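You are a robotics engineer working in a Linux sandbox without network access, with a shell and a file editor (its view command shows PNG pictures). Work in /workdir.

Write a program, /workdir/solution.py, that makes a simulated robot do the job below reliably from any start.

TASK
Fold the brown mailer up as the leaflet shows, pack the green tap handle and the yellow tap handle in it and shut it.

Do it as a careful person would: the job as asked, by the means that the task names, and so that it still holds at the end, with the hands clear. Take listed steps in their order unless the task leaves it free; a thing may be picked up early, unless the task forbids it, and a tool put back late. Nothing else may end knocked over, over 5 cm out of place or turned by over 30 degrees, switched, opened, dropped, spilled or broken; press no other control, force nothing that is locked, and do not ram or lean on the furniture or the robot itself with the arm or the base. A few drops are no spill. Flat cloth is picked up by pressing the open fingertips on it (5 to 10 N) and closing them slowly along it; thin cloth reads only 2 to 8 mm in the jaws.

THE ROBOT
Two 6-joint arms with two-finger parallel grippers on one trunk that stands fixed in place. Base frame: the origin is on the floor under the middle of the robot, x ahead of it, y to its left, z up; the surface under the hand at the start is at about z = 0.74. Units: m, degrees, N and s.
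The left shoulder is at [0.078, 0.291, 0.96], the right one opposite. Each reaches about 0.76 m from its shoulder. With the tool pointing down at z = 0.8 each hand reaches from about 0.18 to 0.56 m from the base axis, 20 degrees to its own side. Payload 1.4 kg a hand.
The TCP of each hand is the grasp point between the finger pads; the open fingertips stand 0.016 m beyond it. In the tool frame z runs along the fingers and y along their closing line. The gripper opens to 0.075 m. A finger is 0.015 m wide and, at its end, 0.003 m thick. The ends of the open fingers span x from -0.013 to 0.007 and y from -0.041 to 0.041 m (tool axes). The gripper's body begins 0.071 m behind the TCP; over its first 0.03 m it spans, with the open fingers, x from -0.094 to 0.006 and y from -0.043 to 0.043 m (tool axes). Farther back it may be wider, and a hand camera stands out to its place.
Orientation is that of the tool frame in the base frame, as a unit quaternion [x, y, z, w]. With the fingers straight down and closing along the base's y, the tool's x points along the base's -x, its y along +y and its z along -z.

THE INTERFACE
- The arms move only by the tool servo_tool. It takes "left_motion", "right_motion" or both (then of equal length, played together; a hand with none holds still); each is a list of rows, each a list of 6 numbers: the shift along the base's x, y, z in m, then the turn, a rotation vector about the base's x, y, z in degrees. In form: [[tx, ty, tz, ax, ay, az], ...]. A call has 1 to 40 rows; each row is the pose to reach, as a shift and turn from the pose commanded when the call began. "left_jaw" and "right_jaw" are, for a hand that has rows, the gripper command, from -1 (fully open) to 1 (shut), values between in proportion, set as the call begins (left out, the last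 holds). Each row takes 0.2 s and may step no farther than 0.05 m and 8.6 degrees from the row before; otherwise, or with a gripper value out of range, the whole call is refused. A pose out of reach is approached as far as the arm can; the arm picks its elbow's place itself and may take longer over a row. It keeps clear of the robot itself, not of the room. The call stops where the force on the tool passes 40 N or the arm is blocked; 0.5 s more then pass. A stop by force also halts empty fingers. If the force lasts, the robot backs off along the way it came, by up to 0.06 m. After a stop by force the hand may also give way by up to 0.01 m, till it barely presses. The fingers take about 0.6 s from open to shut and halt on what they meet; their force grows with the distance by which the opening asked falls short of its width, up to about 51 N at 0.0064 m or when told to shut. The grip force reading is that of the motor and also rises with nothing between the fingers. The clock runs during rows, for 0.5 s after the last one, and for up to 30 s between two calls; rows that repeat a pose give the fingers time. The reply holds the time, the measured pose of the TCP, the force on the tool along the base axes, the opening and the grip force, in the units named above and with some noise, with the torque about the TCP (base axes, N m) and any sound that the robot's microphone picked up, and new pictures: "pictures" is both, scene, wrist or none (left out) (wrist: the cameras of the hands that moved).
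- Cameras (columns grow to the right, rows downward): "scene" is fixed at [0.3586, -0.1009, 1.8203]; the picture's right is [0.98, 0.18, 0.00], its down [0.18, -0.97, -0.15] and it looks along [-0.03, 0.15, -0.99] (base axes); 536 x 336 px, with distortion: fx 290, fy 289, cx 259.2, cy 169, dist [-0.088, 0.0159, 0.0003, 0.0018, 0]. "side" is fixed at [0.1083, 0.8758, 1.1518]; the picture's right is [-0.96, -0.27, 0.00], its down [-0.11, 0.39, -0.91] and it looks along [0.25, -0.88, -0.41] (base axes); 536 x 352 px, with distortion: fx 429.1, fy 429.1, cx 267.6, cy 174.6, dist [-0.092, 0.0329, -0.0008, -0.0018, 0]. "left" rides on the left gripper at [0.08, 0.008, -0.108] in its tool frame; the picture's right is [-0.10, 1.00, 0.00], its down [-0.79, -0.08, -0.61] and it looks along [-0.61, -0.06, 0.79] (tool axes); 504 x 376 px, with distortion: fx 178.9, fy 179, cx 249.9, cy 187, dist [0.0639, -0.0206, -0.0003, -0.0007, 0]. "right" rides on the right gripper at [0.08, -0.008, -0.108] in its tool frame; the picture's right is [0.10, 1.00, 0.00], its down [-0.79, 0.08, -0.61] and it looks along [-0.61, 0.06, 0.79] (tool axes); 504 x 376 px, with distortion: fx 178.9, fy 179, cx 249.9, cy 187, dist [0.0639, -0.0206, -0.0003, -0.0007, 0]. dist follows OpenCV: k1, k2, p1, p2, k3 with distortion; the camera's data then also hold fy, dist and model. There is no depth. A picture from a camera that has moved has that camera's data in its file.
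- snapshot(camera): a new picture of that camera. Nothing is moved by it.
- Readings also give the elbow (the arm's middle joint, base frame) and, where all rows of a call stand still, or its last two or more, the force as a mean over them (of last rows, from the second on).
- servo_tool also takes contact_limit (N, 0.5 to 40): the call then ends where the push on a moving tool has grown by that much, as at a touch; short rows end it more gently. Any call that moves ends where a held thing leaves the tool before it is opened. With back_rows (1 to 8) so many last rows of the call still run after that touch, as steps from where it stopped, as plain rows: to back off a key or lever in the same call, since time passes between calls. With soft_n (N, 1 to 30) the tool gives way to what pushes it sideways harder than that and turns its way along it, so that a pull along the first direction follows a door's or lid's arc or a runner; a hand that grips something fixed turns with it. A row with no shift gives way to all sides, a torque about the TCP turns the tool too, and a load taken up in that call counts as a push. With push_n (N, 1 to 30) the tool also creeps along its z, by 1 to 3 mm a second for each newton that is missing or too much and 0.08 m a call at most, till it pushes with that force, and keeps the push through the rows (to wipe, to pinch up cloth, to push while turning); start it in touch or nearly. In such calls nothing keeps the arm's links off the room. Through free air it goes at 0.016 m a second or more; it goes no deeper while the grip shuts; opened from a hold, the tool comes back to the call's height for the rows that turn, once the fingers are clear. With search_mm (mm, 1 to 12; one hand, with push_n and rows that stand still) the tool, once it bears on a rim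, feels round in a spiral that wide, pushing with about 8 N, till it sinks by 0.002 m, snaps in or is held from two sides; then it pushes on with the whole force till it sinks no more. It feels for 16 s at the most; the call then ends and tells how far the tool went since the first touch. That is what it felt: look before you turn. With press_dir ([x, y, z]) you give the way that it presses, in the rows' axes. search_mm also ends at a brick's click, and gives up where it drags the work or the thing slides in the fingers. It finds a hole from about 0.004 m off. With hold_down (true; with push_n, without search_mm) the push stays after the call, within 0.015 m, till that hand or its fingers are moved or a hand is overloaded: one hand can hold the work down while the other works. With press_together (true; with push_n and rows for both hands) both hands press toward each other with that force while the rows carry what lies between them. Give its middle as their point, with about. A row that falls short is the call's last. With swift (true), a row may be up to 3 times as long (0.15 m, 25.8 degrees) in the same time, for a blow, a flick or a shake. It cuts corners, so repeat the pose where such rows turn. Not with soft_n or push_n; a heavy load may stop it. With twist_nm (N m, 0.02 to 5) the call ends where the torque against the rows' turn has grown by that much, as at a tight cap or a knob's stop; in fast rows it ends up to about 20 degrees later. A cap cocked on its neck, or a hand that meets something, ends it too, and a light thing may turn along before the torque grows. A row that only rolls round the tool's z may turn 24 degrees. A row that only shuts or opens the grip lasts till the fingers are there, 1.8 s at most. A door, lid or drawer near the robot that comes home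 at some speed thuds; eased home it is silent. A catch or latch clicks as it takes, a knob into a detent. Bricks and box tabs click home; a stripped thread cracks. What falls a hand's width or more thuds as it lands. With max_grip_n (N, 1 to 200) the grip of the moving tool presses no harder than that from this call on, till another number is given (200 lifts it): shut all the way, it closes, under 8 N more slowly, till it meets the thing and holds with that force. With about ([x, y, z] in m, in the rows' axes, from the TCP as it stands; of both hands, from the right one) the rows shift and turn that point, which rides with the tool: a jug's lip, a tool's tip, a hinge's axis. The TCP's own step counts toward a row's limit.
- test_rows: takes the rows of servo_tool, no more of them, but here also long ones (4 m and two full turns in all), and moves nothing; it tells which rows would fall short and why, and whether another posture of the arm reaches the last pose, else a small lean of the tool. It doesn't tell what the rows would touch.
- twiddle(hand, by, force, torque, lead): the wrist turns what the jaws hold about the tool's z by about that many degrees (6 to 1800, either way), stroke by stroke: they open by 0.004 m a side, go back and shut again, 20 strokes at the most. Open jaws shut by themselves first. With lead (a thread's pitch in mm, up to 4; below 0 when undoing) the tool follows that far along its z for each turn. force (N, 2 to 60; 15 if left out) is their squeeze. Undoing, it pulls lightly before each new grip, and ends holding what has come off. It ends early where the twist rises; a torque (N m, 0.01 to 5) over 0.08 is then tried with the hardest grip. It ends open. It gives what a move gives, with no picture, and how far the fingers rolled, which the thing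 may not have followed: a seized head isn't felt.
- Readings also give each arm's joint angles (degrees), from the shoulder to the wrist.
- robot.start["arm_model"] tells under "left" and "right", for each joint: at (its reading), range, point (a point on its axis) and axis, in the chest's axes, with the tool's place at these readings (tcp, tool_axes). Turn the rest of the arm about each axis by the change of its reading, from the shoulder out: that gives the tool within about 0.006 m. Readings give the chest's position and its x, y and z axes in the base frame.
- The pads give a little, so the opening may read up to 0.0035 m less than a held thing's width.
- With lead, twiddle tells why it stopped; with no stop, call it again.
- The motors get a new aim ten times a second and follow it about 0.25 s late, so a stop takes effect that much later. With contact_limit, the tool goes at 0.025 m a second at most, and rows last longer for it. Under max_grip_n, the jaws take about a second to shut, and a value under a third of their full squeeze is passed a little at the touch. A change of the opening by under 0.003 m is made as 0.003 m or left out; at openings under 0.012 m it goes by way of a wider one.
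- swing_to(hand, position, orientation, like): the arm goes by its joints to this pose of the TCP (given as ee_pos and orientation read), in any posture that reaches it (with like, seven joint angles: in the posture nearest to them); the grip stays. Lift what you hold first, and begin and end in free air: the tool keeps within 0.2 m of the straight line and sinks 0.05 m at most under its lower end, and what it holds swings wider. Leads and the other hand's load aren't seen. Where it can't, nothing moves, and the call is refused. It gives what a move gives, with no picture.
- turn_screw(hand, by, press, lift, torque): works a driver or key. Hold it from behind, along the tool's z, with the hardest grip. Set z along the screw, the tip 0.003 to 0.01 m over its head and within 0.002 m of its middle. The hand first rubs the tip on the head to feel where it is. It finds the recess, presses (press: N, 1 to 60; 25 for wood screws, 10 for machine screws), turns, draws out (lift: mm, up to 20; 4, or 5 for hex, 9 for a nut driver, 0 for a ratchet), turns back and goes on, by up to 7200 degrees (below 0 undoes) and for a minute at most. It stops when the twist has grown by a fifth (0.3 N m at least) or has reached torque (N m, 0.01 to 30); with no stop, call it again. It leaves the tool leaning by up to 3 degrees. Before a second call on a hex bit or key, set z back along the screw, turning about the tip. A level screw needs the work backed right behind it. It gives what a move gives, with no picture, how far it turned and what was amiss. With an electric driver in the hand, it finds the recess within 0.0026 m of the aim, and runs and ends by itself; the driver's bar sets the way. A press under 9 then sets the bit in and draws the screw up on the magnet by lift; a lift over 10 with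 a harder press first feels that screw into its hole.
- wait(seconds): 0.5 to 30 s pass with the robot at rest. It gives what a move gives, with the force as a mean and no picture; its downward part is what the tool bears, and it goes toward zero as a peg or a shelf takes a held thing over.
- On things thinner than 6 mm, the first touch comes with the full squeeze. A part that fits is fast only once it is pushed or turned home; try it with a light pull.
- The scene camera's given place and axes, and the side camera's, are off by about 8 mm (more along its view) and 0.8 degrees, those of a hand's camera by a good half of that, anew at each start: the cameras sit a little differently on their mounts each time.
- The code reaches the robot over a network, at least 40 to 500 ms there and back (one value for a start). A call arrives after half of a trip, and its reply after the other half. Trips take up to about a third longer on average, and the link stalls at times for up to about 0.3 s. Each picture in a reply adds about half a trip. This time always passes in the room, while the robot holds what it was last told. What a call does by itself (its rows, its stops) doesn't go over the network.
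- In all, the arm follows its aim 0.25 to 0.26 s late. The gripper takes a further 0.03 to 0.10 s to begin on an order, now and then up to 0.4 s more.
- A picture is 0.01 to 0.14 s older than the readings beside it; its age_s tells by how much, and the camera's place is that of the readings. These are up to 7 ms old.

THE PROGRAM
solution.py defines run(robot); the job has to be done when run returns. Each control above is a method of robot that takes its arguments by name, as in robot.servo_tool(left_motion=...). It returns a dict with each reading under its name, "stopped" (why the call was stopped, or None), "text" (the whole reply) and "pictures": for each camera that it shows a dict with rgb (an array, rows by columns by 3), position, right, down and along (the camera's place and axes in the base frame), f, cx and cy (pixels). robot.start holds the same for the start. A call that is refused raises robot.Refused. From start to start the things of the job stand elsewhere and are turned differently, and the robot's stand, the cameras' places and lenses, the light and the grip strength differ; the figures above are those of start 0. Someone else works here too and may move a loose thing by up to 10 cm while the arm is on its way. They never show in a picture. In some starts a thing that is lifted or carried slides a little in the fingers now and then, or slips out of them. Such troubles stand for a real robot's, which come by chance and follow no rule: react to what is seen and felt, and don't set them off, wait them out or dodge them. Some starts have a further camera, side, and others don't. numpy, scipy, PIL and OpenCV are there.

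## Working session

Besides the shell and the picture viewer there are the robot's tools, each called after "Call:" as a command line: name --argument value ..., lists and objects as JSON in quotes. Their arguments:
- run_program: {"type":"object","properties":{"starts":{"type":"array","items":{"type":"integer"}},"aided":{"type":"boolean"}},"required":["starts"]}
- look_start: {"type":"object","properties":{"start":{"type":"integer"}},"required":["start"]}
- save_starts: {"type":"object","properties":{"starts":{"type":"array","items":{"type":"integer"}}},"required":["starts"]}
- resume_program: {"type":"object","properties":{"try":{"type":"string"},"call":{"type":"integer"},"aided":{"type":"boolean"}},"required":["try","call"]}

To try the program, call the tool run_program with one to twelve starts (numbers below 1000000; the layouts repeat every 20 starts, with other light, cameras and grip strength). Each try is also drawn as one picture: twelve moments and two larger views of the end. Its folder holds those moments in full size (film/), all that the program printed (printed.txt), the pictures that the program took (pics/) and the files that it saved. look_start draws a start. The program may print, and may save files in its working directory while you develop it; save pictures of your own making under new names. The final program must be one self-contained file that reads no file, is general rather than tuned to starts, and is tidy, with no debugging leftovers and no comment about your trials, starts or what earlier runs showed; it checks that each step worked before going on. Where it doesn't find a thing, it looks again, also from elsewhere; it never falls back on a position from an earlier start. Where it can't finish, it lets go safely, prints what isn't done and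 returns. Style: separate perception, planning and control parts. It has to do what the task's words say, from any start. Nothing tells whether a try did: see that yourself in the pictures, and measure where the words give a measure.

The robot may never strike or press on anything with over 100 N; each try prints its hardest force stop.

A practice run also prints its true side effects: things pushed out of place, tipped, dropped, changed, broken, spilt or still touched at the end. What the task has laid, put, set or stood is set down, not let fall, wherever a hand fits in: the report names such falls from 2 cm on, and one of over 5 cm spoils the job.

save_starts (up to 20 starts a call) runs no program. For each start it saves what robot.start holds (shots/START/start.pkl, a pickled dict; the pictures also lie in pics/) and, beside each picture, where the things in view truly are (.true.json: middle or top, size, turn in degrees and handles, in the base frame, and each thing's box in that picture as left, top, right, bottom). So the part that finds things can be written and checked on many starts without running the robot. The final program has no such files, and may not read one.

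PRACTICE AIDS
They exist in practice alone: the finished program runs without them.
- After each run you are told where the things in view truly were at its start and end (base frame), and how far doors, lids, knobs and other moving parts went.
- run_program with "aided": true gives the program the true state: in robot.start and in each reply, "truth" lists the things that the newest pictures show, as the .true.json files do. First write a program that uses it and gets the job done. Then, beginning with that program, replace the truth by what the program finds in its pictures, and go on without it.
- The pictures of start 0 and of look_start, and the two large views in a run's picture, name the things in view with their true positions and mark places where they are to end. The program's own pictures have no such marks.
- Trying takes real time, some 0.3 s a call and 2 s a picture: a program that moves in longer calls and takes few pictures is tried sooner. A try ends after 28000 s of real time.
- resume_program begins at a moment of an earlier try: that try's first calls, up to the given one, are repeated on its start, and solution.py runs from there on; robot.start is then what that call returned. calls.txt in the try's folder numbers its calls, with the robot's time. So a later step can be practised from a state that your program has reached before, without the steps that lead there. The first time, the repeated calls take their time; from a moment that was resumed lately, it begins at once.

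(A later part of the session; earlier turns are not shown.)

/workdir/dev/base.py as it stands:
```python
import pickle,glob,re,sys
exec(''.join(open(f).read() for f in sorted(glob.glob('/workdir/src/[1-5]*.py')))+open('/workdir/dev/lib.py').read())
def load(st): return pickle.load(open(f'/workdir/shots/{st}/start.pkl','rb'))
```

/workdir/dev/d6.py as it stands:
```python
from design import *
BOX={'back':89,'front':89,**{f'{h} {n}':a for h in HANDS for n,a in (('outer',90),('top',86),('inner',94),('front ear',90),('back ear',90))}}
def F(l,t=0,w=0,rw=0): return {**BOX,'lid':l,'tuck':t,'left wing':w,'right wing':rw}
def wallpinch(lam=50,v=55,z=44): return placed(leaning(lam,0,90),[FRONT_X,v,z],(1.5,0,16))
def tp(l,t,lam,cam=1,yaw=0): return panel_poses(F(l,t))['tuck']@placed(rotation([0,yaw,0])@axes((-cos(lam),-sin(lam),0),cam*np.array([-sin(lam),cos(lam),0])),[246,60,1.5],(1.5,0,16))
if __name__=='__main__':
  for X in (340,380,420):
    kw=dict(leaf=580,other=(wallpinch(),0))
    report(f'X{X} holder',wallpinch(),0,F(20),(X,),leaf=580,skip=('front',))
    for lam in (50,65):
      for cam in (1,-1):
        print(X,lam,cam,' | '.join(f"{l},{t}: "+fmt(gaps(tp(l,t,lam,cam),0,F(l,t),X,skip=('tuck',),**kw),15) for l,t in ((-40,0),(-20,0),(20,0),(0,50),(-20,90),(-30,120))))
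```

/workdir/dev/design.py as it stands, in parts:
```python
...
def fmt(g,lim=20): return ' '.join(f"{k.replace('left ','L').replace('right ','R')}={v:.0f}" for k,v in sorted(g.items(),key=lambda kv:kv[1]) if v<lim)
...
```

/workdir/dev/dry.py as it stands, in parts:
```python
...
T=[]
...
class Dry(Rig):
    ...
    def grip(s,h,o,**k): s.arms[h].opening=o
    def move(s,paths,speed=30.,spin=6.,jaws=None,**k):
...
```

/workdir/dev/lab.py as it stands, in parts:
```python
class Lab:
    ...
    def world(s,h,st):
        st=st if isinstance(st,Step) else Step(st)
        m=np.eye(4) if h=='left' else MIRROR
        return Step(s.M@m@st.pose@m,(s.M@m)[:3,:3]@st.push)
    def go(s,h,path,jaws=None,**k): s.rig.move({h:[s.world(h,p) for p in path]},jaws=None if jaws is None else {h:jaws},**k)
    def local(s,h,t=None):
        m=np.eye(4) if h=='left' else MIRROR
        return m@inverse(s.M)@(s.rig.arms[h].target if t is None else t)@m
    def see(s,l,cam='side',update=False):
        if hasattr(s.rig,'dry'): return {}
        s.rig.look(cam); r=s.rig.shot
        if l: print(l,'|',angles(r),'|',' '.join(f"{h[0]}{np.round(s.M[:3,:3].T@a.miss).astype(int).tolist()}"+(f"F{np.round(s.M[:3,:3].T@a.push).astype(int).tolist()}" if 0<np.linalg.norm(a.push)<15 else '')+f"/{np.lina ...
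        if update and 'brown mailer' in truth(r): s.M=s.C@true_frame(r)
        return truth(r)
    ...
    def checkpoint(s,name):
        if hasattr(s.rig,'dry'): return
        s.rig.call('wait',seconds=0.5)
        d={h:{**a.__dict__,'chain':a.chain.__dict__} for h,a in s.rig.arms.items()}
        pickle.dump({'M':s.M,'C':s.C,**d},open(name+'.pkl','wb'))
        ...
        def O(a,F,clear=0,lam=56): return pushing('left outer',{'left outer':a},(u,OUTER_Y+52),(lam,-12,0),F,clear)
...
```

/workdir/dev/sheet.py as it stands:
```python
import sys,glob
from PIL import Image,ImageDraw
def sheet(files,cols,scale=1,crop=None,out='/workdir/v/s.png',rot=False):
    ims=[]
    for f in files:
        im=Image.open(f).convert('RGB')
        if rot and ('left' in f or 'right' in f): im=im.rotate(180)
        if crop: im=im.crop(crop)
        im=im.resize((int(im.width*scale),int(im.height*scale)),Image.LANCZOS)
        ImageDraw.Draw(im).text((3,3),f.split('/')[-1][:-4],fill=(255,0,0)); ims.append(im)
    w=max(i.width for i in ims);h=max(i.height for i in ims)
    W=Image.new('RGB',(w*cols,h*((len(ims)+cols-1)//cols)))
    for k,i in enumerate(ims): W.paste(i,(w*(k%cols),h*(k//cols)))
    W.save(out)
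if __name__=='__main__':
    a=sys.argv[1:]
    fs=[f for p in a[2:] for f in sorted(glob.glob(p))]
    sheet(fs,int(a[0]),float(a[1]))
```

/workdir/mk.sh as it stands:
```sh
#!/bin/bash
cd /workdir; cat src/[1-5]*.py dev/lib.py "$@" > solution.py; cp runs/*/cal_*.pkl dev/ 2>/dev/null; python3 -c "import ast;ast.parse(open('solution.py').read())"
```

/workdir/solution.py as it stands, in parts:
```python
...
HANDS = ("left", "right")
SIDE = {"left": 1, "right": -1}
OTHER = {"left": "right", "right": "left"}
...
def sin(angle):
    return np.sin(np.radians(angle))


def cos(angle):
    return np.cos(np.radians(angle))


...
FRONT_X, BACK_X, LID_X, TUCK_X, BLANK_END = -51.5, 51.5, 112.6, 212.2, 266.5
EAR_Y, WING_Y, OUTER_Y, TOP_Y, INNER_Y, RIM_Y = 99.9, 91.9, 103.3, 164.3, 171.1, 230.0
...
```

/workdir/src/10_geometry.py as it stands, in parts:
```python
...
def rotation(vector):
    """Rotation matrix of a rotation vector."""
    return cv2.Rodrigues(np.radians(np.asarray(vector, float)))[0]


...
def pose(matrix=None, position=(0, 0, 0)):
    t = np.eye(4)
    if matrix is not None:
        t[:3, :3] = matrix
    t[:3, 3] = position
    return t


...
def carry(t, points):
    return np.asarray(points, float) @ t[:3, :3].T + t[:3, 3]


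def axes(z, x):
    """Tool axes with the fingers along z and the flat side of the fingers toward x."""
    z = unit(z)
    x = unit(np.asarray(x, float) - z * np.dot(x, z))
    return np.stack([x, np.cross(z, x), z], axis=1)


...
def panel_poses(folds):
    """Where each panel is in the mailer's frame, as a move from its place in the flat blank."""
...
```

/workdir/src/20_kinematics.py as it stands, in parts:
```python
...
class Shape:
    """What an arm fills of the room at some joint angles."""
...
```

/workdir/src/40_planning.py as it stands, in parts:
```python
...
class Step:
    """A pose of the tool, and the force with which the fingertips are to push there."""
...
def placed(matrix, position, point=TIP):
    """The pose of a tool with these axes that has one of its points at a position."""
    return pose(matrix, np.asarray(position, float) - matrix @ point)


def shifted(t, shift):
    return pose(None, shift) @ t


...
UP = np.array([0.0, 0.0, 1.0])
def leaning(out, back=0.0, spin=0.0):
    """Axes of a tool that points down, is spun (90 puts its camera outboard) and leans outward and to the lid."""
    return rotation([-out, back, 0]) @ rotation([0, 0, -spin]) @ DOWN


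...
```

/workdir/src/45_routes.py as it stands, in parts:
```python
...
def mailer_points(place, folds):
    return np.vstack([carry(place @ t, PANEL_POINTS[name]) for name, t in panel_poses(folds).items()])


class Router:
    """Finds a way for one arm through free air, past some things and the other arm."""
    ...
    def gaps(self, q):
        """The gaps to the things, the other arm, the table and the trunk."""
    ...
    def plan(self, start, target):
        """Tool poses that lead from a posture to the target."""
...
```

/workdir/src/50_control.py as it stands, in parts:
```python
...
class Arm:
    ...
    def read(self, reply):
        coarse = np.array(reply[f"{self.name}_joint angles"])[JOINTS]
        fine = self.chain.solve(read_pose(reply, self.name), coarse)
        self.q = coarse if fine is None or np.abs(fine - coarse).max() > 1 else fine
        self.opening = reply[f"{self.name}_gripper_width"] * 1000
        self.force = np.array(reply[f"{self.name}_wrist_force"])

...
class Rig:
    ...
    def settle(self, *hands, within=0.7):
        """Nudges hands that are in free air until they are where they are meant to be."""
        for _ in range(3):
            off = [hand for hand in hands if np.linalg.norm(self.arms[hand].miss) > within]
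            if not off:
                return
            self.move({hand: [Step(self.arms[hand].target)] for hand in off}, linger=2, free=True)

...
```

```bash
cd /workdir/dev; cat > lid.py <<'EOF'
BOX={'back':89,'front':89,**{f'{h} {n}':a for h in HANDS for n,a in (('outer',90),('top',86),('inner',94),('front ear',90),('back ear',90))}}
def FF(l,t=0,w=0): return {**BOX,'lid':l,'tuck':t,'left wing':w}
LEAF=np.array([(590+s*sin(25),y,740+s*cos(25)) for s in np.arange(0,295,10) for y in np.arange(-260,260,10)])
def travel(L,h,t,jaws=None):
    A=L.rig.arms[h];O=L.rig.arms[OTHER[h]];t0=time.time()
    w=max(A.opening,jaws or 0)
    r=Router(A.chain,SIDE[h],w,np.vstack([mailer_points(L.M,L.folds),LEAF]),Shape(O.chain,O.q+O.offsets,O.opening))
    path=r.plan(A.goal+A.offsets,L.world(h,t).pose)
    if hasattr(L.rig,'dry'): print('route',h,len(path),round(time.time()-t0,2))
    L.rig.move({h:path},speed=40,spin=8,jaws=None if jaws is None else {h:jaws},free=True)
def back_off(t,d): return t@pose(None,(0,0,-d))
def pinch_wall(L,h):
    G=placed(leaning(50,0,90),[FRONT_X,50,46],(1.5,0,16))
    travel(L,h,shifted(G,[0,15,45]),36); L.rig.settle(h)
    L.go(h,[G],speed=10); L.rig.grip(h,0); print('wall',L.rig.arms[h].opening); L.go(h,[Step(G,(0,0,-10))])
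def leave_wall(L,h):
    t=L.local(h); L.go(h,[t]); L.rig.grip(h,30); L.go(h,[shifted(t,[0,15,50])],speed=15)
def tuck_fold(L,h,lam=62):
    R=axes((-cos(lam),-sin(lam),0),(-sin(lam),cos(lam),0))
    def G(l,t,lag=0,off=0):
        P=panel_poses(FF(l,t))['tuck']; return placed(rotation([0,-lag,0])@P[:3,:3]@R,carry(P,[246,62,1.5+off]),(1.5,0,16))
    g=G(-40,0,35,8)
    travel(L,h,back_off(g,70),70); L.rig.settle(h)
    L.go(h,[g,G(-25,0,22,22),G(-5,0,4,28)],speed=10); L.see('hooked')
    L.go(h,[G(-12,0,8,0)],jaws=0,speed=10); L.rig.grip(h,0); print('tuck',L.rig.arms[h].opening)
    L.go(h,[G(*k) for k in [(-12,20),(-20,45),(-28,70),(-34,95),(-38,112)]],speed=10); L.see('tuck112')
    L.go(h,[G(*k) for k in [(-25,95),(-10,75),(10,55),(30,45)]],speed=10); L.see('lid30')
    L.go(h,[G(*k) for k in [(15,48),(2,52)]],speed=10); L.rig.grip(h,40)
    L.go(h,[back_off(L.local(h),60)],speed=15); T=L.see('tuck done',update=True)
    L.folds.update(lid=T['lid']['now'] if 'lid' in T else 0,tuck=55)
def wing(L,h,lam=54,o=52,r=38,u=166):
    l=L.folds['lid']; Pl=panel_poses(FF(l))['lid']
    R=axes((-cos(lam),-sin(lam),0),(sin(lam),-cos(lam),0))
    def G(w,F=0,clear=0):
        n=np.array([0,-sin(w),cos(w)]); p=np.array([u,WING_Y+r*cos(w),1.5+r*sin(w)])-n*(4+clear)
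        return Step(Pl@placed(R,p-UP*(o/2+1.2),(1.5,0,16)),Pl[:3,:3]@n*F)
    travel(L,h,back_off(G(0,0,14).pose,50),o); L.rig.settle(h)
    L.go(h,[G(0,0,14)]+[G(w,2.5) for w in range(10,91,10)],speed=8); L.see('w90')
    L.go(h,[G(w,2.5) for w in range(100,141,10)],speed=8); L.see('w140')
    for w,z in ((34,8),(18,4),(0,3)):
        L.go(h,[Pl@placed(R,[u,WING_Y-32,z],(1.5,0,16))],jaws=w,speed=6)
    L.rig.grip(h,0); L.see('squeezed %.1f'%L.rig.arms[h].opening)
    L.go(h,[G(140).pose],jaws=o,speed=8)
    L.go(h,[G(w,0,3).pose for w in range(130,69,-10)],speed=10); L.go(h,[back_off(L.local(h),40)],speed=15)
    L.see('wing done',update=True); L.folds[h+' wing']=95
def shut(L,h,v=15,rho=34):
    def G(l,t,w,lean,F=(0,0,0),clear=0):
        P=panel_poses(FF(l,t))['tuck']; R=leaning(8,lean,90)
        return Step(placed(R,carry(P,[TUCK_X+rho,v,-clear-1]),(1.5,(w/2+1.2)*np.sign(-R[0,1]),16)),F)
    l=L.folds['lid']
    travel(L,h,shifted(G(l,50,44,-5).pose,[0,0,40]),44); L.rig.settle(h)
    L.go(h,[G(l,50,44,-5,clear=4),G(l,70,44,-5,(0,0,-5)),G(l,90,44,-3,(0,0,-6)),G(l+2,112,44,0,(1,0,-6))],speed=5); L.see('t112')
    L.go(h,[G(12,116,38,0,(0,0,-6)),G(25,116,36,0,(0,0,-6))],jaws=36,speed=6); L.see('l25')
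    L.go(h,[G(35,116,36,-4,(0,0,-5)),G(45,116,36,-13,(0,0,-5))],speed=6); L.see('l45')
    L.go(h,[G(55,116,36,-23,(0,0,-5))],speed=6); L.see('l55')
    L.go(h,[G(66,116,36,-32,(0,0,-5))],speed=6); L.see('l66')
EOF
cat > e25.py <<'EOF'
def run(robot):
    L=Lab(robot,'/workdir/runs/056_start3/packed.pkl'); L.folds={**FF(-40),'right wing':21}
    pinch_wall(L,'right'); L.see('held',update=True)
    tuck_fold(L,'left'); L.checkpoint('tuck')
    wing(L,'left'); leave_wall(L,'right'); travel(L,'right',placed(leaning(30),[0,230,140])); pinch_wall(L,'left'); L.see('held',update=True)
    wing(L,'right'); L.checkpoint('wings'); leave_wall(L,'left'); travel(L,'left',placed(leaning(20),[-20,280,160]))
    shut(L,'right')
EOF
python3 dry.py 3 lab.py lid.py e25.py 2>&1 | tail -40
```

```text
route right 6 0.18
wall 0
Traceback (most recent call last):
  File "/workdir/dev/dry.py", line 43, in <module>
    G['run'](Fake)
    ~~~~~~~~^^^^^^
  File "e25.py", line 4, in run
    tuck_fold(L,'left'); L.checkpoint('tuck')
    ~~~~~~~~~^^^^^^^^^^
  File "lid.py", line 23, in tuck_fold
    travel(L,h,back_off(g,70),70); L.rig.settle(h)
    ~~~~~~^^^^^^^^^^^^^^^^^^^^^^^
  File "lid.py", line 8, in travel
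    path=r.plan(A.goal+A.offsets,L.world(h,t).pose)
  File "<string>", line 667, in plan
base.Trouble: there is no free way for an arm
```

```bash
cd /workdir/dev; cat > d8.py <<'EOF'
from d6 import *
def G(l,t,lag=0,off=0,lam=62):
    R=axes((-cos(lam),-sin(lam),0),(-sin(lam),cos(lam),0))
    P=panel_poses(F(l,t))['tuck']; return placed(rotation([0,-lag,0])@P[:3,:3]@R,carry(P,[246,62,1.5+off]),(1.5,0,16))
for X in (380,412):
  for lam in (62,72):
    for lag in (25,35,45,55):
        g=G(-40,0,lag,8,lam)
        print(X,lam,lag,[fmt(gaps(shifted(g,d),70,F(-40),X,leaf=590,y=y,near=0),15) for d in ((0,0,0),(-10,55,10)) for y in (-40,40)])
EOF
python3 d8.py
```

```text
380 62 25 ['', 'joint=8', '', 'joint=-7']
380 62 35 ['', '', '', 'joint=12']
380 62 45 ['tuck=14', 'tuck=14', '', '']
380 62 55 ['tuck=13', 'tuck=13', '', '']
380 72 25 ['', '', '', 'joint=-7']
380 72 35 ['', '', '', 'joint=9']
380 72 45 ['tuck=14', 'tuck=14', '', '']
380 72 55 ['tuck=13', 'tuck=13', '', '']
412 62 25 ['joint=-50', 'joint=-50', 'joint=-50', 'joint=-50']
412 62 35 ['', '', '', 'joint=2']
412 62 45 ['tuck=14', 'tuck=14', '', '']
412 62 55 ['tuck=13', 'tuck=13', '', '']
412 72 25 ['', 'joint=3', '', 'joint=-50']
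412 72 35 ['', '', '', 'joint=0']
412 72 45 ['tuck=14', 'tuck=14', '', '']
412 72 55 ['tuck=13', 'tuck=13', '', '']
```

```bash
cd /workdir/dev; sed -i 's/g=G(-40,0,35,8)/g=G(-40,0,48,6)/; s/travel(L,h,back_off(g,70),70)/travel(L,h,shifted(g,[-5,55,15]),70)/; s/\[g,G(-25,0,22,22),G(-5,0,4,28)\]/[g,G(-30,0,36,24),G(-12,0,16,30)]/' lid.py; python3 dry.py 3 lab.py lid.py e25.py 2>&1 | tail -40
```

```text
route right 6 0.17
wall 0
route left 8 0.15
tuck 0
Traceback (most recent call last):
  File "/workdir/dev/dry.py", line 43, in <module>
    G['run'](Fake)
    ~~~~~~~~^^^^^^
  File "e25.py", line 4, in run
    tuck_fold(L,'left'); L.checkpoint('tuck')
    ~~~~~~~~~^^^^^^^^^^
  File "lid.py", line 27, in tuck_fold
    L.go(h,[G(*k) for k in [(-25,95),(-10,75),(10,55),(30,45)]],speed=10); L.see('lid30')
    ~~~~^^^^^^^^^^^^^^^^^^^^^^^^^^^^^^^^^^^^^^^^^^^^^^^^^^^^^^^^^^^^^^^^^
  File "lab.py", line 16, in go
    def go(s,h,path,jaws=None,**k): s.rig.move({h:[s.world(h,p) for p in path]},jaws=None if jaws is None else {h:jaws},**k)
                                    ~~~~~~~~~~^^^^^^^^^^^^^^^^^^^^^^^^^^^^^^^^^^^^^^^^^^^^^^^^^^^^^^^^^^^^^^^^^^^^^^^^^^^^^^
  File "/workdir/dev/dry.py", line 22, in move
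    Q={h:s.arms[h].trace(subdivide(Step(s.arms[h].target,s.arms[h].push),p,speed,spin)) for h,p in paths.items()}
         ~~~~~~~~~~~~~~~^^^^^^^^^^^^^^^^^^^^^^^^^^^^^^^^^^^^^^^^^^^^^^^^^^^^^^^^^^^^^^^
  File "<string>", line 731, in trace
base.Trouble: the left arm cannot reach a pose that it needs
```

```bash
cd /workdir/dev; cat >> d8.py <<'EOF'
print()
for X in (400,430):
  for lam in (56,62,72,80):
    print(X,lam,[(l,t,[int(gaps(G(l,t,0,0,lam),0,F(l,t),X,leaf=590,y=y,near=0)['joint']) for y in (-40,0,40)]) for l,t in ((-12,0),(-38,112),(-38,100),(20,50),(30,35))])
EOF
python3 d8.py | tail -8
```

```text
400 56 [(-12, 0, [27, 21, 13]), (-38, 112, [15, 14, 14]), (-38, 100, [35, 35, 33]), (20, 50, [15, 11, 8]), (30, 35, [15, 10, 6])]
400 62 [(-12, 0, [26, 25, 17]), (-38, 112, [14, 13, 14]), (-38, 100, [33, 34, 35]), (20, 50, [12, 11, 9]), (30, 35, [15, 11, 8])]
400 72 [(-12, 0, [18, 16, 15]), (-38, 112, [13, 13, 15]), (-38, 100, [28, 28, 21]), (20, 50, [7, 8, 11]), (30, 35, [10, 11, 12])]
400 80 [(-12, 0, [12, 9, 7]), (-38, 112, [12, 13, 12]), (-38, 100, [23, 17, 11]), (20, 50, [4, 4, 10]), (30, 35, [4, 6, 13])]
430 56 [(-12, 0, [16, 10, 3]), (-38, 112, [20, 18, 18]), (-38, 100, [39, 39, 36]), (20, 50, [18, 17, 14]), (30, 35, [21, 16, 13])]
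430 62 [(-12, 0, [26, 19, 9]), (-38, 112, [19, 18, 19]), (-38, 100, [37, 38, 34]), (20, 50, [16, 15, 16]), (30, 35, [20, 17, 14])]
430 72 [(-12, 0, [18, 16, 15]), (-38, 112, [18, 18, 21]), (-38, 100, [32, 27, 21]), (20, 50, [12, 12, 16]), (30, 35, [14, 16, 19])]
430 80 [(-12, 0, [12, 9, 7]), (-38, 112, [17, 17, 11]), (-38, 100, [22, 17, 11]), (20, 50, [9, 10, 13]), (30, 35, [9, 11, 13])]
```

```bash
cd /workdir/dev; sed -i 's/\[(-25,95),(-10,75),(10,55),(30,45)\]/[(-25,88),(-10,70),(10,52),(28,38)]/; s/\[(15,48),(2,52)\]/[(15,44),(2,50)]/' lid.py; python3 dry.py 3 lab.py lid.py e25.py 2>&1 | tail -40
```

```text
route right 6 0.16
wall 0
route left 8 0.15
tuck 0
route left 15 0.11
route right 10 0.18
route left 13 0.17
wall 0
route right 7 0.03
route left 11 0.13
Traceback (most recent call last):
  File "/workdir/dev/dry.py", line 43, in <module>
    G['run'](Fake)
    ~~~~~~~~^^^^^^
  File "e25.py", line 7, in run
    shut(L,'right')
    ~~~~^^^^^^^^^^^
  File "lid.py", line 51, in shut
    travel(L,h,shifted(G(l,50,44,-5).pose,[0,0,40]),44); L.rig.settle(h)
    ~~~~~~^^^^^^^^^^^^^^^^^^^^^^^^^^^^^^^^^^^^^^^^^^^^^
  File "lid.py", line 8, in travel
    path=r.plan(A.goal+A.offsets,L.world(h,t).pose)
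  File "<string>", line 667, in plan
base.Trouble: there is no free way for an arm
```

```bash
cd /workdir/dev; cat > d9.py <<'EOF'
from d6 import *
def G(l,t,w,out,lean,v=15,rho=34,clear=0):
    P=panel_poses(F(l,t))['tuck']; R=leaning(out,lean,90)
    return placed(R,carry(P,[TUCK_X+rho,v,-clear-1]),(1.5,(w/2+1.2)*np.sign(-R[0,1]),16))
for X in (380,420):
  for out in (8,25):
    for lean in (0,-12,-25):
      print(X,out,lean,[(l,t,[int(gaps(G(l,t,44,out,lean,clear=c),44,F(l,t),X,leaf=590,y=y,near=0)['joint']) for y in (-40,40)]) for l,t,c in ((0,50,25),(0,50,0),(0,112,0),(15,50,0),(25,116,0))])
EOF
python3 d9.py
```

```text
380 8 0 [(0, 50, [-50, -2]), (0, 50, [-50, 8]), (0, 112, [1, 17]), (15, 50, [3, 16]), (25, 116, [18, 27])]
380 8 -12 [(0, 50, [0, 19]), (0, 50, [14, 26]), (0, 112, [25, 34]), (15, 50, [22, 31]), (25, 116, [34, 42])]
380 8 -25 [(0, 50, [28, 38]), (0, 50, [34, 43]), (0, 112, [42, 51]), (15, 50, [38, 46]), (25, 116, [49, 57])]
380 25 0 [(0, 50, [10, 17]), (0, 50, [20, 24]), (0, 112, [30, 33]), (15, 50, [29, 31]), (25, 116, [40, 42])]
380 25 -12 [(0, 50, [32, 36]), (0, 50, [39, 42]), (0, 112, [47, 50]), (15, 50, [44, 46]), (25, 116, [55, 57])]
380 25 -25 [(0, 50, [51, 54]), (0, 50, [56, 59]), (0, 112, [64, 62]), (15, 50, [60, 61]), (25, 116, [67, 52])]
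420 8 0 [(0, 50, [-50, -50]), (0, 50, [-50, -50]), (0, 112, [-50, 9]), (15, 50, [-50, 8]), (25, 116, [7, 21])]
420 8 -12 [(0, 50, [-50, 12]), (0, 50, [-50, 20]), (0, 112, [17, 30]), (15, 50, [15, 27]), (25, 116, [29, 38])]
420 8 -25 [(0, 50, [22, 35]), (0, 50, [30, 41]), (0, 112, [39, 49]), (15, 50, [36, 45]), (25, 116, [47, 55])]
420 25 0 [(0, 50, [-50, 6]), (0, 50, [2, 17]), (0, 112, [21, 27]), (15, 50, [21, 25]), (25, 116, [34, 37])]
420 25 -12 [(0, 50, [24, 31]), (0, 50, [33, 37]), (0, 112, [42, 46]), (15, 50, [40, 43]), (25, 116, [51, 54])]
420 25 -25 [(0, 50, [47, 51]), (0, 50, [53, 57]), (0, 112, [61, 63]), (15, 50, [57, 61]), (25, 116, [68, 60])]
```

```bash
cd /workdir/dev; python3 - <<'EOF'
s=open('lid.py').read()
a=s.index("def shut(")
s=s[:a]+'''def shut(L,h,v=10,rho=34):
    def G(l,t,w,lean,F=(0,0,0),clear=0):
        P=panel_poses(FF(l,t))['tuck']; R=leaning(18,lean,90)
        return Step(placed(R,carry(P,[TUCK_X+rho,v,-clear-1]),(1.5,(w/2+1.2)*np.sign(-R[0,1]),16)),F)
    l=L.folds['lid']
    travel(L,h,G(l,50,44,-18,clear=28).pose,44); L.rig.settle(h)
    L.go(h,[G(l,50,44,-14,clear=4),G(l+2,70,44,-12,(0,0,-4)),G(l+6,90,44,-10,(1,0,-5))],speed=5); L.see('t90')
    L.go(h,[G(14,108,42,-8,(1,0,-5)),G(22,116,38,-6,(1,0,-5))],speed=5); L.see('t116')
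    L.go(h,[G(30,116,36,-6,(0,0,-5))],jaws=36,speed=6); L.see('l30')
    L.go(h,[G(38,116,36,-8,(0,0,-5)),G(45,116,36,-13,(0,0,-5))],speed=6); L.see('l45')
    L.go(h,[G(55,116,36,-23,(0,0,-5))],speed=6); L.see('l55')
    L.go(h,[G(66,116,36,-32,(0,0,-5))],speed=6); L.see('l66')
'''
open('lid.py','w').write(s)
EOF
python3 dry.py 3 lab.py lid.py e25.py 2>&1 | tail; cd ..; ./mk.sh dev/lab.py dev/lid.py dev/e25.py
```

```text
wall 0
route left 8 0.15
tuck 0
route left 15 0.11
route right 10 0.18
route left 13 0.17
wall 0
route right 7 0.03
route left 11 0.13
route right 18 0.34
```

Call:
resume_program --try "056_start3" --call 352 --aided true

```text
start 3: the program crashed; ended at 835 s after 25 calls; force stops 0; side effects: handle box front is still touched; picture: runs/057_start3/film.png
truly, at the start (base frame, m): brown mailer middle [0.368, 0.042, 0.741], turned -90.0 degrees; green tap handle middle [0.475, 0.423, 0.749], turned -91.0 degrees; brown mailer inside top [0.372, 0.042, 0.743], turned -90.0 degrees; yellow tap handle middle [0.566, -0.192, 0.749], turned -173.0 degrees; brown mailer left wall top middle [0.368, 0.21, 0.741], turned to -0.0 degrees (shut 90.0, open 0.0); brown mailer left outer wall middle [0.368, 0.176, 0.741], turned to -0.0 degrees (shut 90.0, open 0.0); brown mailer left inner wall middle [0.368, 0.243, 0.741], turned to -0.0 degrees (shut 90.0, open 0.0); brown mailer left front ear middle [0.287, 0.165, 0.741], turned to -0.0 degrees (shut 90.0, open 0.0); brown mailer left back ear middle [0.449, 0.165, 0.741], turned to 0.0 degrees (shut 90.0, open 0.0); brown mailer front wall middle [0.286, 0.042, 0.741], turned to 0.0 degrees (shut 90.0, open 0.0); brown mailer back wall middle [0.45, 0.042, 0.741],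 turned to -0.0 degrees (shut 90.0, open 0.0); brown mailer left lid wing middle [0.53, 0.157, 0.741], turned to 0.0 degrees (shut 90.0, open 0.0); brown mailer lid middle [0.531, 0.043, 0.741], turned to -0.0 degrees (shut 90.0, open 0.0); brown mailer right front ear middle [0.288, -0.08, 0.741], turned to -0.0 degrees (shut 90.0, open 0.0); brown mailer right outer wall middle [0.368, -0.092, 0.741], turned to -0.0 degrees (shut 90.0, open 0.0); brown mailer right inner wall middle [0.368, -0.158, 0.741], turned to -0.0 degrees (shut 90.0, open 0.0)
truly, at the end (base frame, m): brown mailer middle [0.413, 0.04, 0.741], turned -88.0 degrees; green tap handle middle [0.431, 0.051, 0.752], turned 91.0 degrees; brown mailer inside top [0.417, 0.041, 0.743], turned -88.0 degrees; yellow tap handle middle [0.396, 0.033, 0.752], turned -89.0 degrees; brown mailer right front ear middle [0.388, -0.061, 0.77], turned to 89.4 degrees (shut 90.0, open 0.0); brown mailer right wall top middle [0.417, -0.06, 0.803], turned to 83.2 degrees (shut 90.0, open 0.0); brown mailer right inner wall middle [0.416, -0.056, 0.774], turned to 96.1 degrees (shut 90.0, open 0.0); brown mailer front wall middle [0.362, 0.039, 0.772], turned to 90.2 degrees (shut 90.0, open 0.0); brown mailer right outer wall middle [0.417, -0.063, 0.772], turned to 89.6 degrees (shut 90.0, open 0.0); brown mailer right back ear middle [0.446, -0.059, 0.771], turned to 89.4 degrees (shut 90.0, open 0.0); brown mailer back wall middle [0.465, 0.042, 0.772], turned to 89.3 degrees (shut 90.0, open 0.0); brown mailer left lid wing middle [0.494, 0.157, 0.841], turned to 0.1 degrees (shut 90.0, open 0.0); brown mailer right lid wing middle [0.495, -0.07, 0.846], turned to 21.1 degrees (shut 90.0, open 0.0); brown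 mailer left wall top middle [0.41, 0.141, 0.803], turned to 85.6 degrees (shut 90.0, open 0.0); brown mailer lid middle [0.498, 0.043, 0.841], turned to -39.5 degrees (shut 90.0, open 0.0); brown mailer left front ear middle [0.381, 0.14, 0.77], turned to 89.4 degrees (shut 90.0, open 0.0)
truly, parts that move: brown mailer left wall top turns from 90 (shut) to 0 (open) degrees: -0 at the start, -0 to 86.3 on the way, 85.6 at the end; brown mailer left outer wall turns from 90 (shut) to 0 (open) degrees: -0 at the start, -0 to 90.2 on the way, 89.6 at the end; brown mailer left inner wall turns from 90 (shut) to 0 (open) degrees: -0 at the start, -0 to 95.4 on the way, 93.7 at the end; brown mailer left front ear turns from 90 (shut) to 0 (open) degrees: -0 at the start, -0 to 89.7 on the way, 89.4 at the end; brown mailer left back ear turns from 90 (shut) to 0 (open) degrees: 0 at the start, 0 to 89.7 on the way, 89.4 at the end; brown mailer front wall turns from 90 (shut) to 0 (open) degrees: 0 at the start, 0 to 90.2 on the way, 90.2 at the end; brown mailer back wall turns from 90 (shut) to 0 (open) degrees: -0 at the start, -0 to 89.3 on the way, 89.3 at the end; brown mailer left lid wing turns from 90 (shut) to 0 (open) degrees: 0 at the start, 0 to 0.1 on the way, 0.1 at the end
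wall 2.4
held | B=89 F=90 lid=-40 Lo=90 Lt=86 Rbe=89 Rfe=89 Ro=90 Rt=83 Ri=96 Rw=21 M=[413.0, 40.0, 741.0],2.0,t0 | l[0, -2, -2]/1 r[1, 1, 2]F[0, 0, -10]/13
hooked | B=89 F=90 lid=-40 Lt=86 Rbe=89 Rfe=89 Ro=90 Rt=83 Ri=96 Rw=21 M=[413.0, 40.0, 741.0],2.0,t0 | l[-1, 0, -3]/0 r[1, 1, 2]F[0, 0, -10]/13
tuck 0.0
tuck112 | B=89 F=90 lid=-40 Lbe=89 Lt=86 Rbe=89 Rfe=89 Ro=90 Rt=83 Ri=96 M=[413.0, 40.0, 741.0],2.0,t0 | l[1, -1, 5]/1 r[1, 0, 2]F[0, 0, -10]/12
lid30 | B=89 F=90 Lfe=89 Lo=90 Lt=86 Li=94 Rbe=89 Rfe=89 Ro=90 Rt=83 Ri=96 M=[413.0, 40.0, 741.0],2.0,t0 | l[0, 1, 2]/1 r[1, 0, 1]F[0, 0, -10]/13
tuck done | B=89 F=90 lid=-40 Lfe=89 Lt=86 Rbe=89 Rfe=89 Ro=90 Rt=83 Ri=96 Rw=21 M=[413.0, 40.0, 741.0],2.0,t0 | l[-2, -2, -4]/1 r[1, 0, 1]F[0, 0, -10]/13
Traceback (most recent call last):
  File "solution.py", line 1211, in run
    wing(L,'left'); leave_wall(L,'right'); travel(L,'right',placed(leaning(30),[0,230,140])); pinch_wall(L,'left'); L.see('held',update=True)
    ~~~~^^^^^^^^^^
  File "solution.py", line 1186, in wing
    travel(L,h,back_off(G(0,0,14).pose,50),o); L.rig.settle(h)
    ~~~~~~^^^^^^^^^^^^^^^^^^^^^^^^^^^^^^^^^^^
  File "solution.py", line 1157, in travel
    path=r.plan(A.goal+A.offsets,L.world(h,t).pose)
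  File "solution.py", line 667, in plan
    raise Trouble("there is no free way for an arm")
<run_path>.Trouble: there is no free way for an arm
```

```bash
cd /workdir/dev; python3 sheet.py 3 1.0 $(ls ../runs/057_start3/pics/*.png | tail -5) ../runs/057_start3/film/11*; grep -h -A12 '"brown mailer tuck' ../runs/05[67]_start3/pics/*.json | head -30; ls ../runs/057_start3/
```

```text
calls.txt
film
film.png
pics
printed.txt
solution.py
tuck.pkl
```

View /workdir/v/s.png

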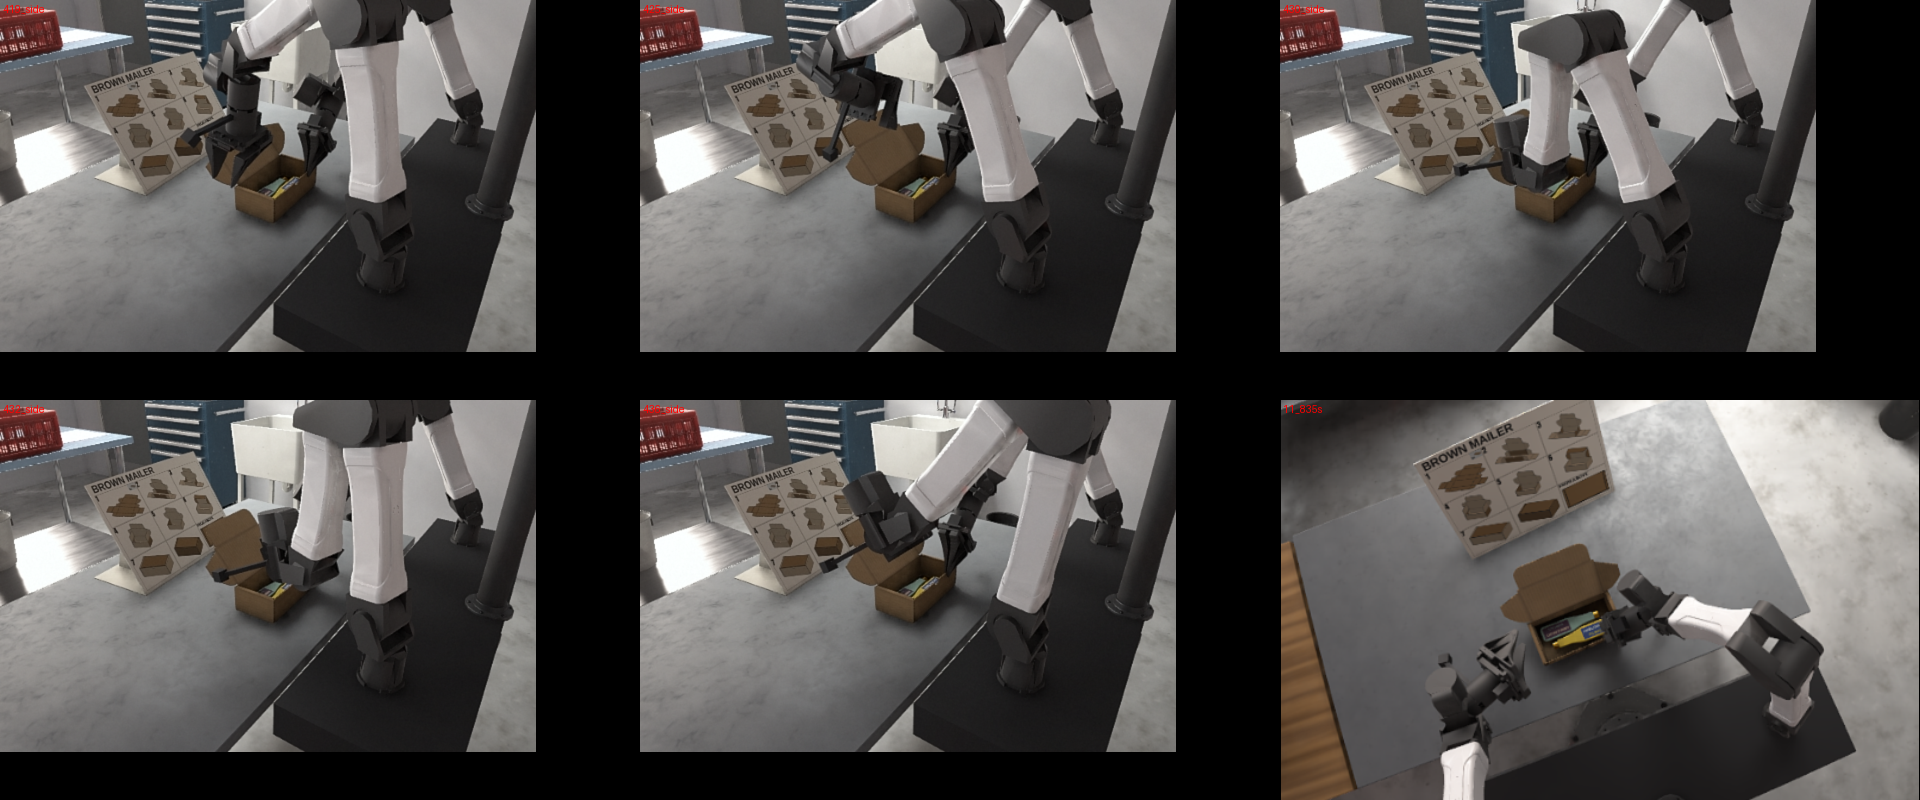

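```bash
cd /workdir/dev; python3 - <<'EOF'
s=open('lid.py').read()
a=s.index("    g=G(-40,0,48,6)"); b=s.index("    L.go(h,[G(-12,0,8,0)]")
s=s[:a]+'''    def H(l,lag,clear=0):
        P=panel_poses(FF(l))['tuck']; T=rotation([0,-lag,0])@P[:3,:3]@R
        return placed(T,carry(P,[240,62,-clear]),(1.5,25*np.sign(T[0,1]),16))
    g=H(-40,48,14)
    travel(L,h,shifted(g,[-5,55,15]),50); L.rig.settle(h)
    L.go(h,[g,H(-30,36),H(-10,12),H(0,4)],speed=10); L.see('hooked')
'''+s[b:]
s=s.replace("L.go(h,[G(-12,0,8,0)],jaws=0","L.go(h,[G(-5,0,4,0)],jaws=0")
open('lid.py','w').write(s)
EOF
python3 dry.py 3 lab.py lid.py e25.py 2>&1 | tail; cd ..; ./mk.sh dev/lab.py dev/lid.py dev/e25.py
```

```text
wall 0
route left 9 0.18
tuck 0
route left 15 0.12
route right 10 0.2
route left 13 0.19
wall 0
route right 7 0.03
route left 11 0.15
route right 18 0.37
```

Call:
resume_program --try "056_start3" --call 352 --aided true

```text
start 3: the program ran to its end; ended at 985 s after 90 calls; force stops 0; side effects: handle box lid is still touched; handle box flap is still touched; picture: runs/058_start3/film.png
truly, at the start (base frame, m): brown mailer middle [0.368, 0.042, 0.741], turned -90.0 degrees; green tap handle middle [0.475, 0.423, 0.749], turned -91.0 degrees; brown mailer inside top [0.372, 0.042, 0.743], turned -90.0 degrees; yellow tap handle middle [0.566, -0.192, 0.749], turned -173.0 degrees; brown mailer left wall top middle [0.368, 0.21, 0.741], turned to -0.0 degrees (shut 90.0, open 0.0); brown mailer left outer wall middle [0.368, 0.176, 0.741], turned to -0.0 degrees (shut 90.0, open 0.0); brown mailer left inner wall middle [0.368, 0.243, 0.741], turned to -0.0 degrees (shut 90.0, open 0.0); brown mailer left front ear middle [0.287, 0.165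, 0.741], turned to -0.0 degrees (shut 90.0, open 0.0); brown mailer left back ear middle [0.449, 0.165, 0.741], turned to 0.0 degrees (shut 90.0, open 0.0); brown mailer front wall middle [0.286, 0.042, 0.741], turned to 0.0 degrees (shut 90.0, open 0.0); brown mailer back wall middle [0.45, 0.042, 0.741], turned to -0.0 degrees (shut 90.0, open 0.0); brown mailer left lid wing middle [0.53, 0.157, 0.741], turned to 0.0 degrees (shut 90.0, open 0.0); brown mailer lid middle [0.531, 0.043, 0.741], turned to -0.0 degrees (shut 90.0, open 0.0); brown mailer right front ear middle [0.288, -0.08, 0.741], turned to -0.0 degrees (shut 90.0, open 0.0); brown mailer right outer wall middle [0.368, -0.092, 0.741], turned to -0.0 degrees (shut 90.0, open 0.0); brown mailer right inner wall middle [0.368, -0.158, 0.741], turned to -0.0 degrees (shut 90.0, open 0.0)
truly, at the end (base frame, m): brown mailer middle [0.413, 0.04, 0.741], turned -87.0 degrees; green tap handle middle [0.428, 0.05, 0.752], turned 92.0 degrees; brown mailer inside top [0.417, 0.04, 0.743], turned -87.0 degrees; yellow tap handle middle [0.394, 0.032, 0.752], turned -88.0 degrees; brown mailer tuck flap middle [0.356, 0.037, 0.793], turned to 78.3 degrees (shut 90.0, open 0.0); brown mailer front wall middle [0.362, 0.037, 0.772], turned to 90.2 degrees (shut 90.0, open 0.0); brown mailer lid middle [0.414, 0.04, 0.811], turned to 79.4 degrees (shut 90.0, open 0.0); brown mailer right wall top middle [0.418, -0.061, 0.802], turned to 95.1 degrees (shut 90.0, open 0.0); brown mailer right front ear middle [0.39, -0.062, 0.77], turned to 89.4 degrees (shut 90.0, open 0.0); brown mailer right inner wall middle [0.418, -0.057, 0.772], turned to 84.2 degrees (shut 90.0, open 0.0); brown mailer right lid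 wing middle [0.421, -0.073, 0.818], turned to -18.5 degrees (shut 90.0, open 0.0); brown mailer right outer wall middle [0.419, -0.064, 0.772], turned to 89.5 degrees (shut 90.0, open 0.0); brown mailer back wall middle [0.464, 0.042, 0.772], turned to 91.3 degrees (shut 90.0, open 0.0); brown mailer left wall top middle [0.408, 0.14, 0.802], turned to 95.1 degrees (shut 90.0, open 0.0); brown mailer left outer wall middle [0.408, 0.143, 0.772], turned to 89.5 degrees (shut 90.0, open 0.0); brown mailer left lid wing middle [0.41, 0.153, 0.817], turned to -17.6 degrees (shut 90.0, open 0.0)
truly, parts that move: brown mailer left wall top turns from 90 (shut) to 0 (open) degrees: -0 at the start, -0 to 95.1 on the way, 95.1 at the end; brown mailer left outer wall turns from 90 (shut) to 0 (open) degrees: -0 at the start, -0 to 89.6 on the way, 89.5 at the end; brown mailer left inner wall turns from 90 (shut) to 0 (open) degrees: -0 at the start, -0 to 93.9 on the way, 84.2 at the end; brown mailer left front ear turns from 90 (shut) to 0 (open) degrees: -0 at the start, -0 to 89.5 on the way, 89.4 at the end; brown mailer left back ear turns from 90 (shut) to 0 (open) degrees: 0 at the start, 0 to 0 on the way, 0 at the end; brown mailer front wall turns from 90 (shut) to 0 (open) degrees: 0 at the start, 0 to 91.3 on the way, 90.2 at the end; brown mailer back wall turns from 90 (shut) to 0 (open) degrees: -0 at the start, -0 to 91.3 on the way, 91.3 at the end; brown mailer left lid wing turns from 90 (shut) to 0 (open) degrees: 0 at the start, -17.6 to 16.2 on the way, -17.6 at the end
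d=-4 tuck=54 Lfe=89 Lt=86 Li=94 Ro=90 Rt=83 Ri=96 Rw=21 M=[412.0, 41.0, 741.0],3.0,t0 | l[-2, -1, -4]/1 r[3, 0, 1]F[0, 0, -10]/10
w90 | B=91 F=91 lid=13 Lfe=90 Lo=90 Lt=86 Li=94 Lw=16 Ro=90 Rt=83 Ri=96 Rw=21 M=[412.0, 41.0, 743.0],3.0,t1 | l[-10, -3, -4]F[0, -2, 0]/6 r[3, 0, 1]F[0, 0, -10]/11
w140 | B=91 F=90 lid=12 tuck=46 Lo=90 Lt=86 Li=94 Lw=16 Ro=90 Rt=83 Ri=96 Rw=21 M=[412.0, 41.0, 742.0],3.0,t0 | l[-10, 1, -4]F[2, -2, 0]/5 r[3, 0, 1]F[0, 0, -10]/11
squeezed 0.0 | B=91 F=90 lid=2 tuck=46 Lo=90 Lt=86 Li=94 Lw=9 Ro=90 Rt=83 Ri=96 Rw=21 M=[412.0, 41.0, 741.0],3.0,t0 | l[-2, -1, -1]/3 r[3, 0, 1]F[0, 0, -10]/10
wing done | B=91 F=90 lid=1 tuck=46 Lo=90 Lt=86 Li=94 Lw=7 Ro=90 Rt=83 Ri=96 Rw=21 M=[408.0, 43.0, 741.0],4.0,t0 | l[0, -1, 3]/1 r[5, -1, 1]F[0, 0, -10]/9
wall 2.4
held | B=91 F=90 lid=1 tuck=46 Lfe=89 Lo=90 Lt=86 Li=94 Lw=7 Rt=83 Ri=96 Rw=21 M=[410.0, 43.0, 742.0],3.0,t0 | l[0, -2, 2]F[0, 0, -10]/14 r[-2, 1, -2]/1
w90 | B=91 F=90 lid=15 Lfe=89 Lo=90 Lt=86 Li=94 Lw=7 Ro=90 Rt=83 Ri=96 Rw=37 M=[410.0, 42.0, 742.0],4.0,t0 | l[0, -1, 2]F[0, 0, -10]/11 r[-7, 2, -5]F[0, 2, 0]/3
w140 | B=91 F=90 lid=13 tuck=46 Lfe=89 Lo=90 Lt=86 Li=94 Lw=7 Rt=83 Ri=96 Rw=28 M=[412.0, 44.0, 742.0],5.0,t0 | l[-1, -2, 2]F[0, 0, -10]/10 r[-13, 0, -7]F[2, 2, 0]/2
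squeezed 0.0 | F=90 lid=3 tuck=46 Lfe=89 Lo=90 Lt=86 Li=94 Lw=7 Ro=90 Rt=83 Ri=96 Rw=28 M=[411.0, 44.0, 741.0],4.0,t0 | l[-1, -2, 2]F[0, 0, -10]/10 r[0, 1, -3]/1
wing done | B=91 F=90 lid=3 Lfe=89 Lo=90 Lt=85 Li=94 Lw=7 Ro=90 Rt=83 Ri=96 Rw=28 M=[406.0, 39.0, 742.0],2.0,t0 | l[2, 0, 2]F[0, 0, -10]/10 r[-2, -1, -2]/2
t90 | B=91 F=90 lid=15 tuck=81 Lo=90 Lt=85 Li=94 Lw=7 Ro=90 Rt=83 Ri=96 Rw=28 M=[408.0, 40.0, 741.0],3.0,t0 | l[-1, -1, -2]/1 r[7, 2, 9]F[1, 0, -5]/3
t116 | B=91 F=90 lid=40 tuck=93 Lfe=89 Lt=85 Li=94 Lw=7 Ro=90 Rt=90 Ri=89 Rw=17 M=[408.0, 40.0, 741.0],3.0,t0 | l[-1, -1, -2]/1 r[12, 3, 8]F[1, 0, -5]/6
l30 | B=91 F=90 lid=47 tuck=87 Lfe=89 Lt=87 Li=93 Lw=1 Ro=90 Rt=92 Ri=87 Rw=10 M=[413.0, 40.0, 741.0],3.0,t0 | l[-1, -1, -2]/1 r[14, 3, 11]F[0, 0, -5]/3
l45 | B=91 F=90 lid=58 tuck=85 Lfe=89 Lt=90 Li=89 Lw=-5 Ro=90 Rt=95 Ri=84 Rw=1 M=[413.0, 40.0, 741.0],3.0,t0 | l[-1, -1, -2]/0 r[11, 3, 9]F[0, 0, -5]/4
l55 | B=91 F=90 lid=70 tuck=81 Lfe=89 Lt=93 Li=86 Lw=-12 Ro=90 Rt=95 Ri=84 Rw=-10 M=[413.0, 40.0, 741.0],3.0,t0 | l[-1, -1, -2]/1 r[11, 3, 13]F[0, 0, -5]/2
l66 | B=91 F=90 lid=79 tuck=78 Lfe=89 Lo=90 Lt=95 Li=84 Ro=90 Rt=95 Ri=84 Rw=-18 M=[413.0, 40.0, 741.0],3.0,t0 | l[-1, -1, -2]/0 r[10, 3, 13]F[0, 0, -5]/4
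```

```bash
cd /workdir/dev; head -8 ../runs/058_start3/printed.txt | cut -c1-200; grep -n wait ../runs/058_start3/calls.txt | tail -2; python3 - <<'EOF'
from sheet import *
fs=sorted(glob.glob('../runs/058_start3/pics/*side.png'))
fs=fs[-21:]
sheet([fs[i] for i in (1,2,4,5,6,7,15,16,17)],3,2.2,crop=(130,50,370,240))
EOF
```

```text
wall 2.4
held | B=89 F=90 lid=-40 Lfe=89 Lo=90 Lt=86 Li=94 Ro=90 Rt=83 Ri=96 Rw=21 M=[414.0, 40.0, 741.0],2.0,t0 | l[0, -3, -2]/1 r[1, 1, 1]F[0, 0, -10]/11
hooked | B=91 F=90 lid=-4 tuck=1 Lfe=89 Lt=86 Li=94 Ro=90 Rt=83 Ri=96 Rw=21 M=[415.0, 39.0, 742.0],1.0,t0 | l[-4, -2, 0]/3 r[1, 0, 1]F[0, 0, -10]/10
tuck 2.0
tuck112 | B=88 F=90 lid=-35 tuck=109 Lo=90 Lt=86 Li=94 Ro=90 Rt=83 Ri=96 Rw=21 M=[415.0, 39.0, 741.0],1.0,t0 | l[-2, -2, -2]/2 r[1, 0, 1]F[0, 0, -10]/10
lid30 | B=91 F=91 lid=10 tuck=53 Lo=90 Lt=86 Li=94 Ro=90 Rt=83 Ri=96 Rw=21 M=[411.0, 41.0, 743.0],3.0,t2 | l[-14, -4, -9]/4 r[3, 0, 1]F[0, 0, -10]/12
tuck done | B=91 F=90 lid=-4 tuck=54 Lfe=89 Lt=86 Li=94 Ro=90 Rt=83 Ri=96 Rw=21 M=[412.0, 41.0, 741.0],3.0,t0 | l[-2, -1, -4]/1 r[3, 0, 1]F[0, 0, -10]/10
w90 | B=91 F=91 lid=13 Lfe=90 Lo=90 Lt=86 Li=94 Lw=16 Ro=90 Rt=83 Ri=96 Rw=21 M=[412.0, 41.0, 743.0],3.0,t1 | l[-10, -3, -4]F[0, -2, 0]/6 r[3, 0, 1]F[0, 0, -10]/11
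374:374 829.0 s wait
422:422 937.6 s wait
```

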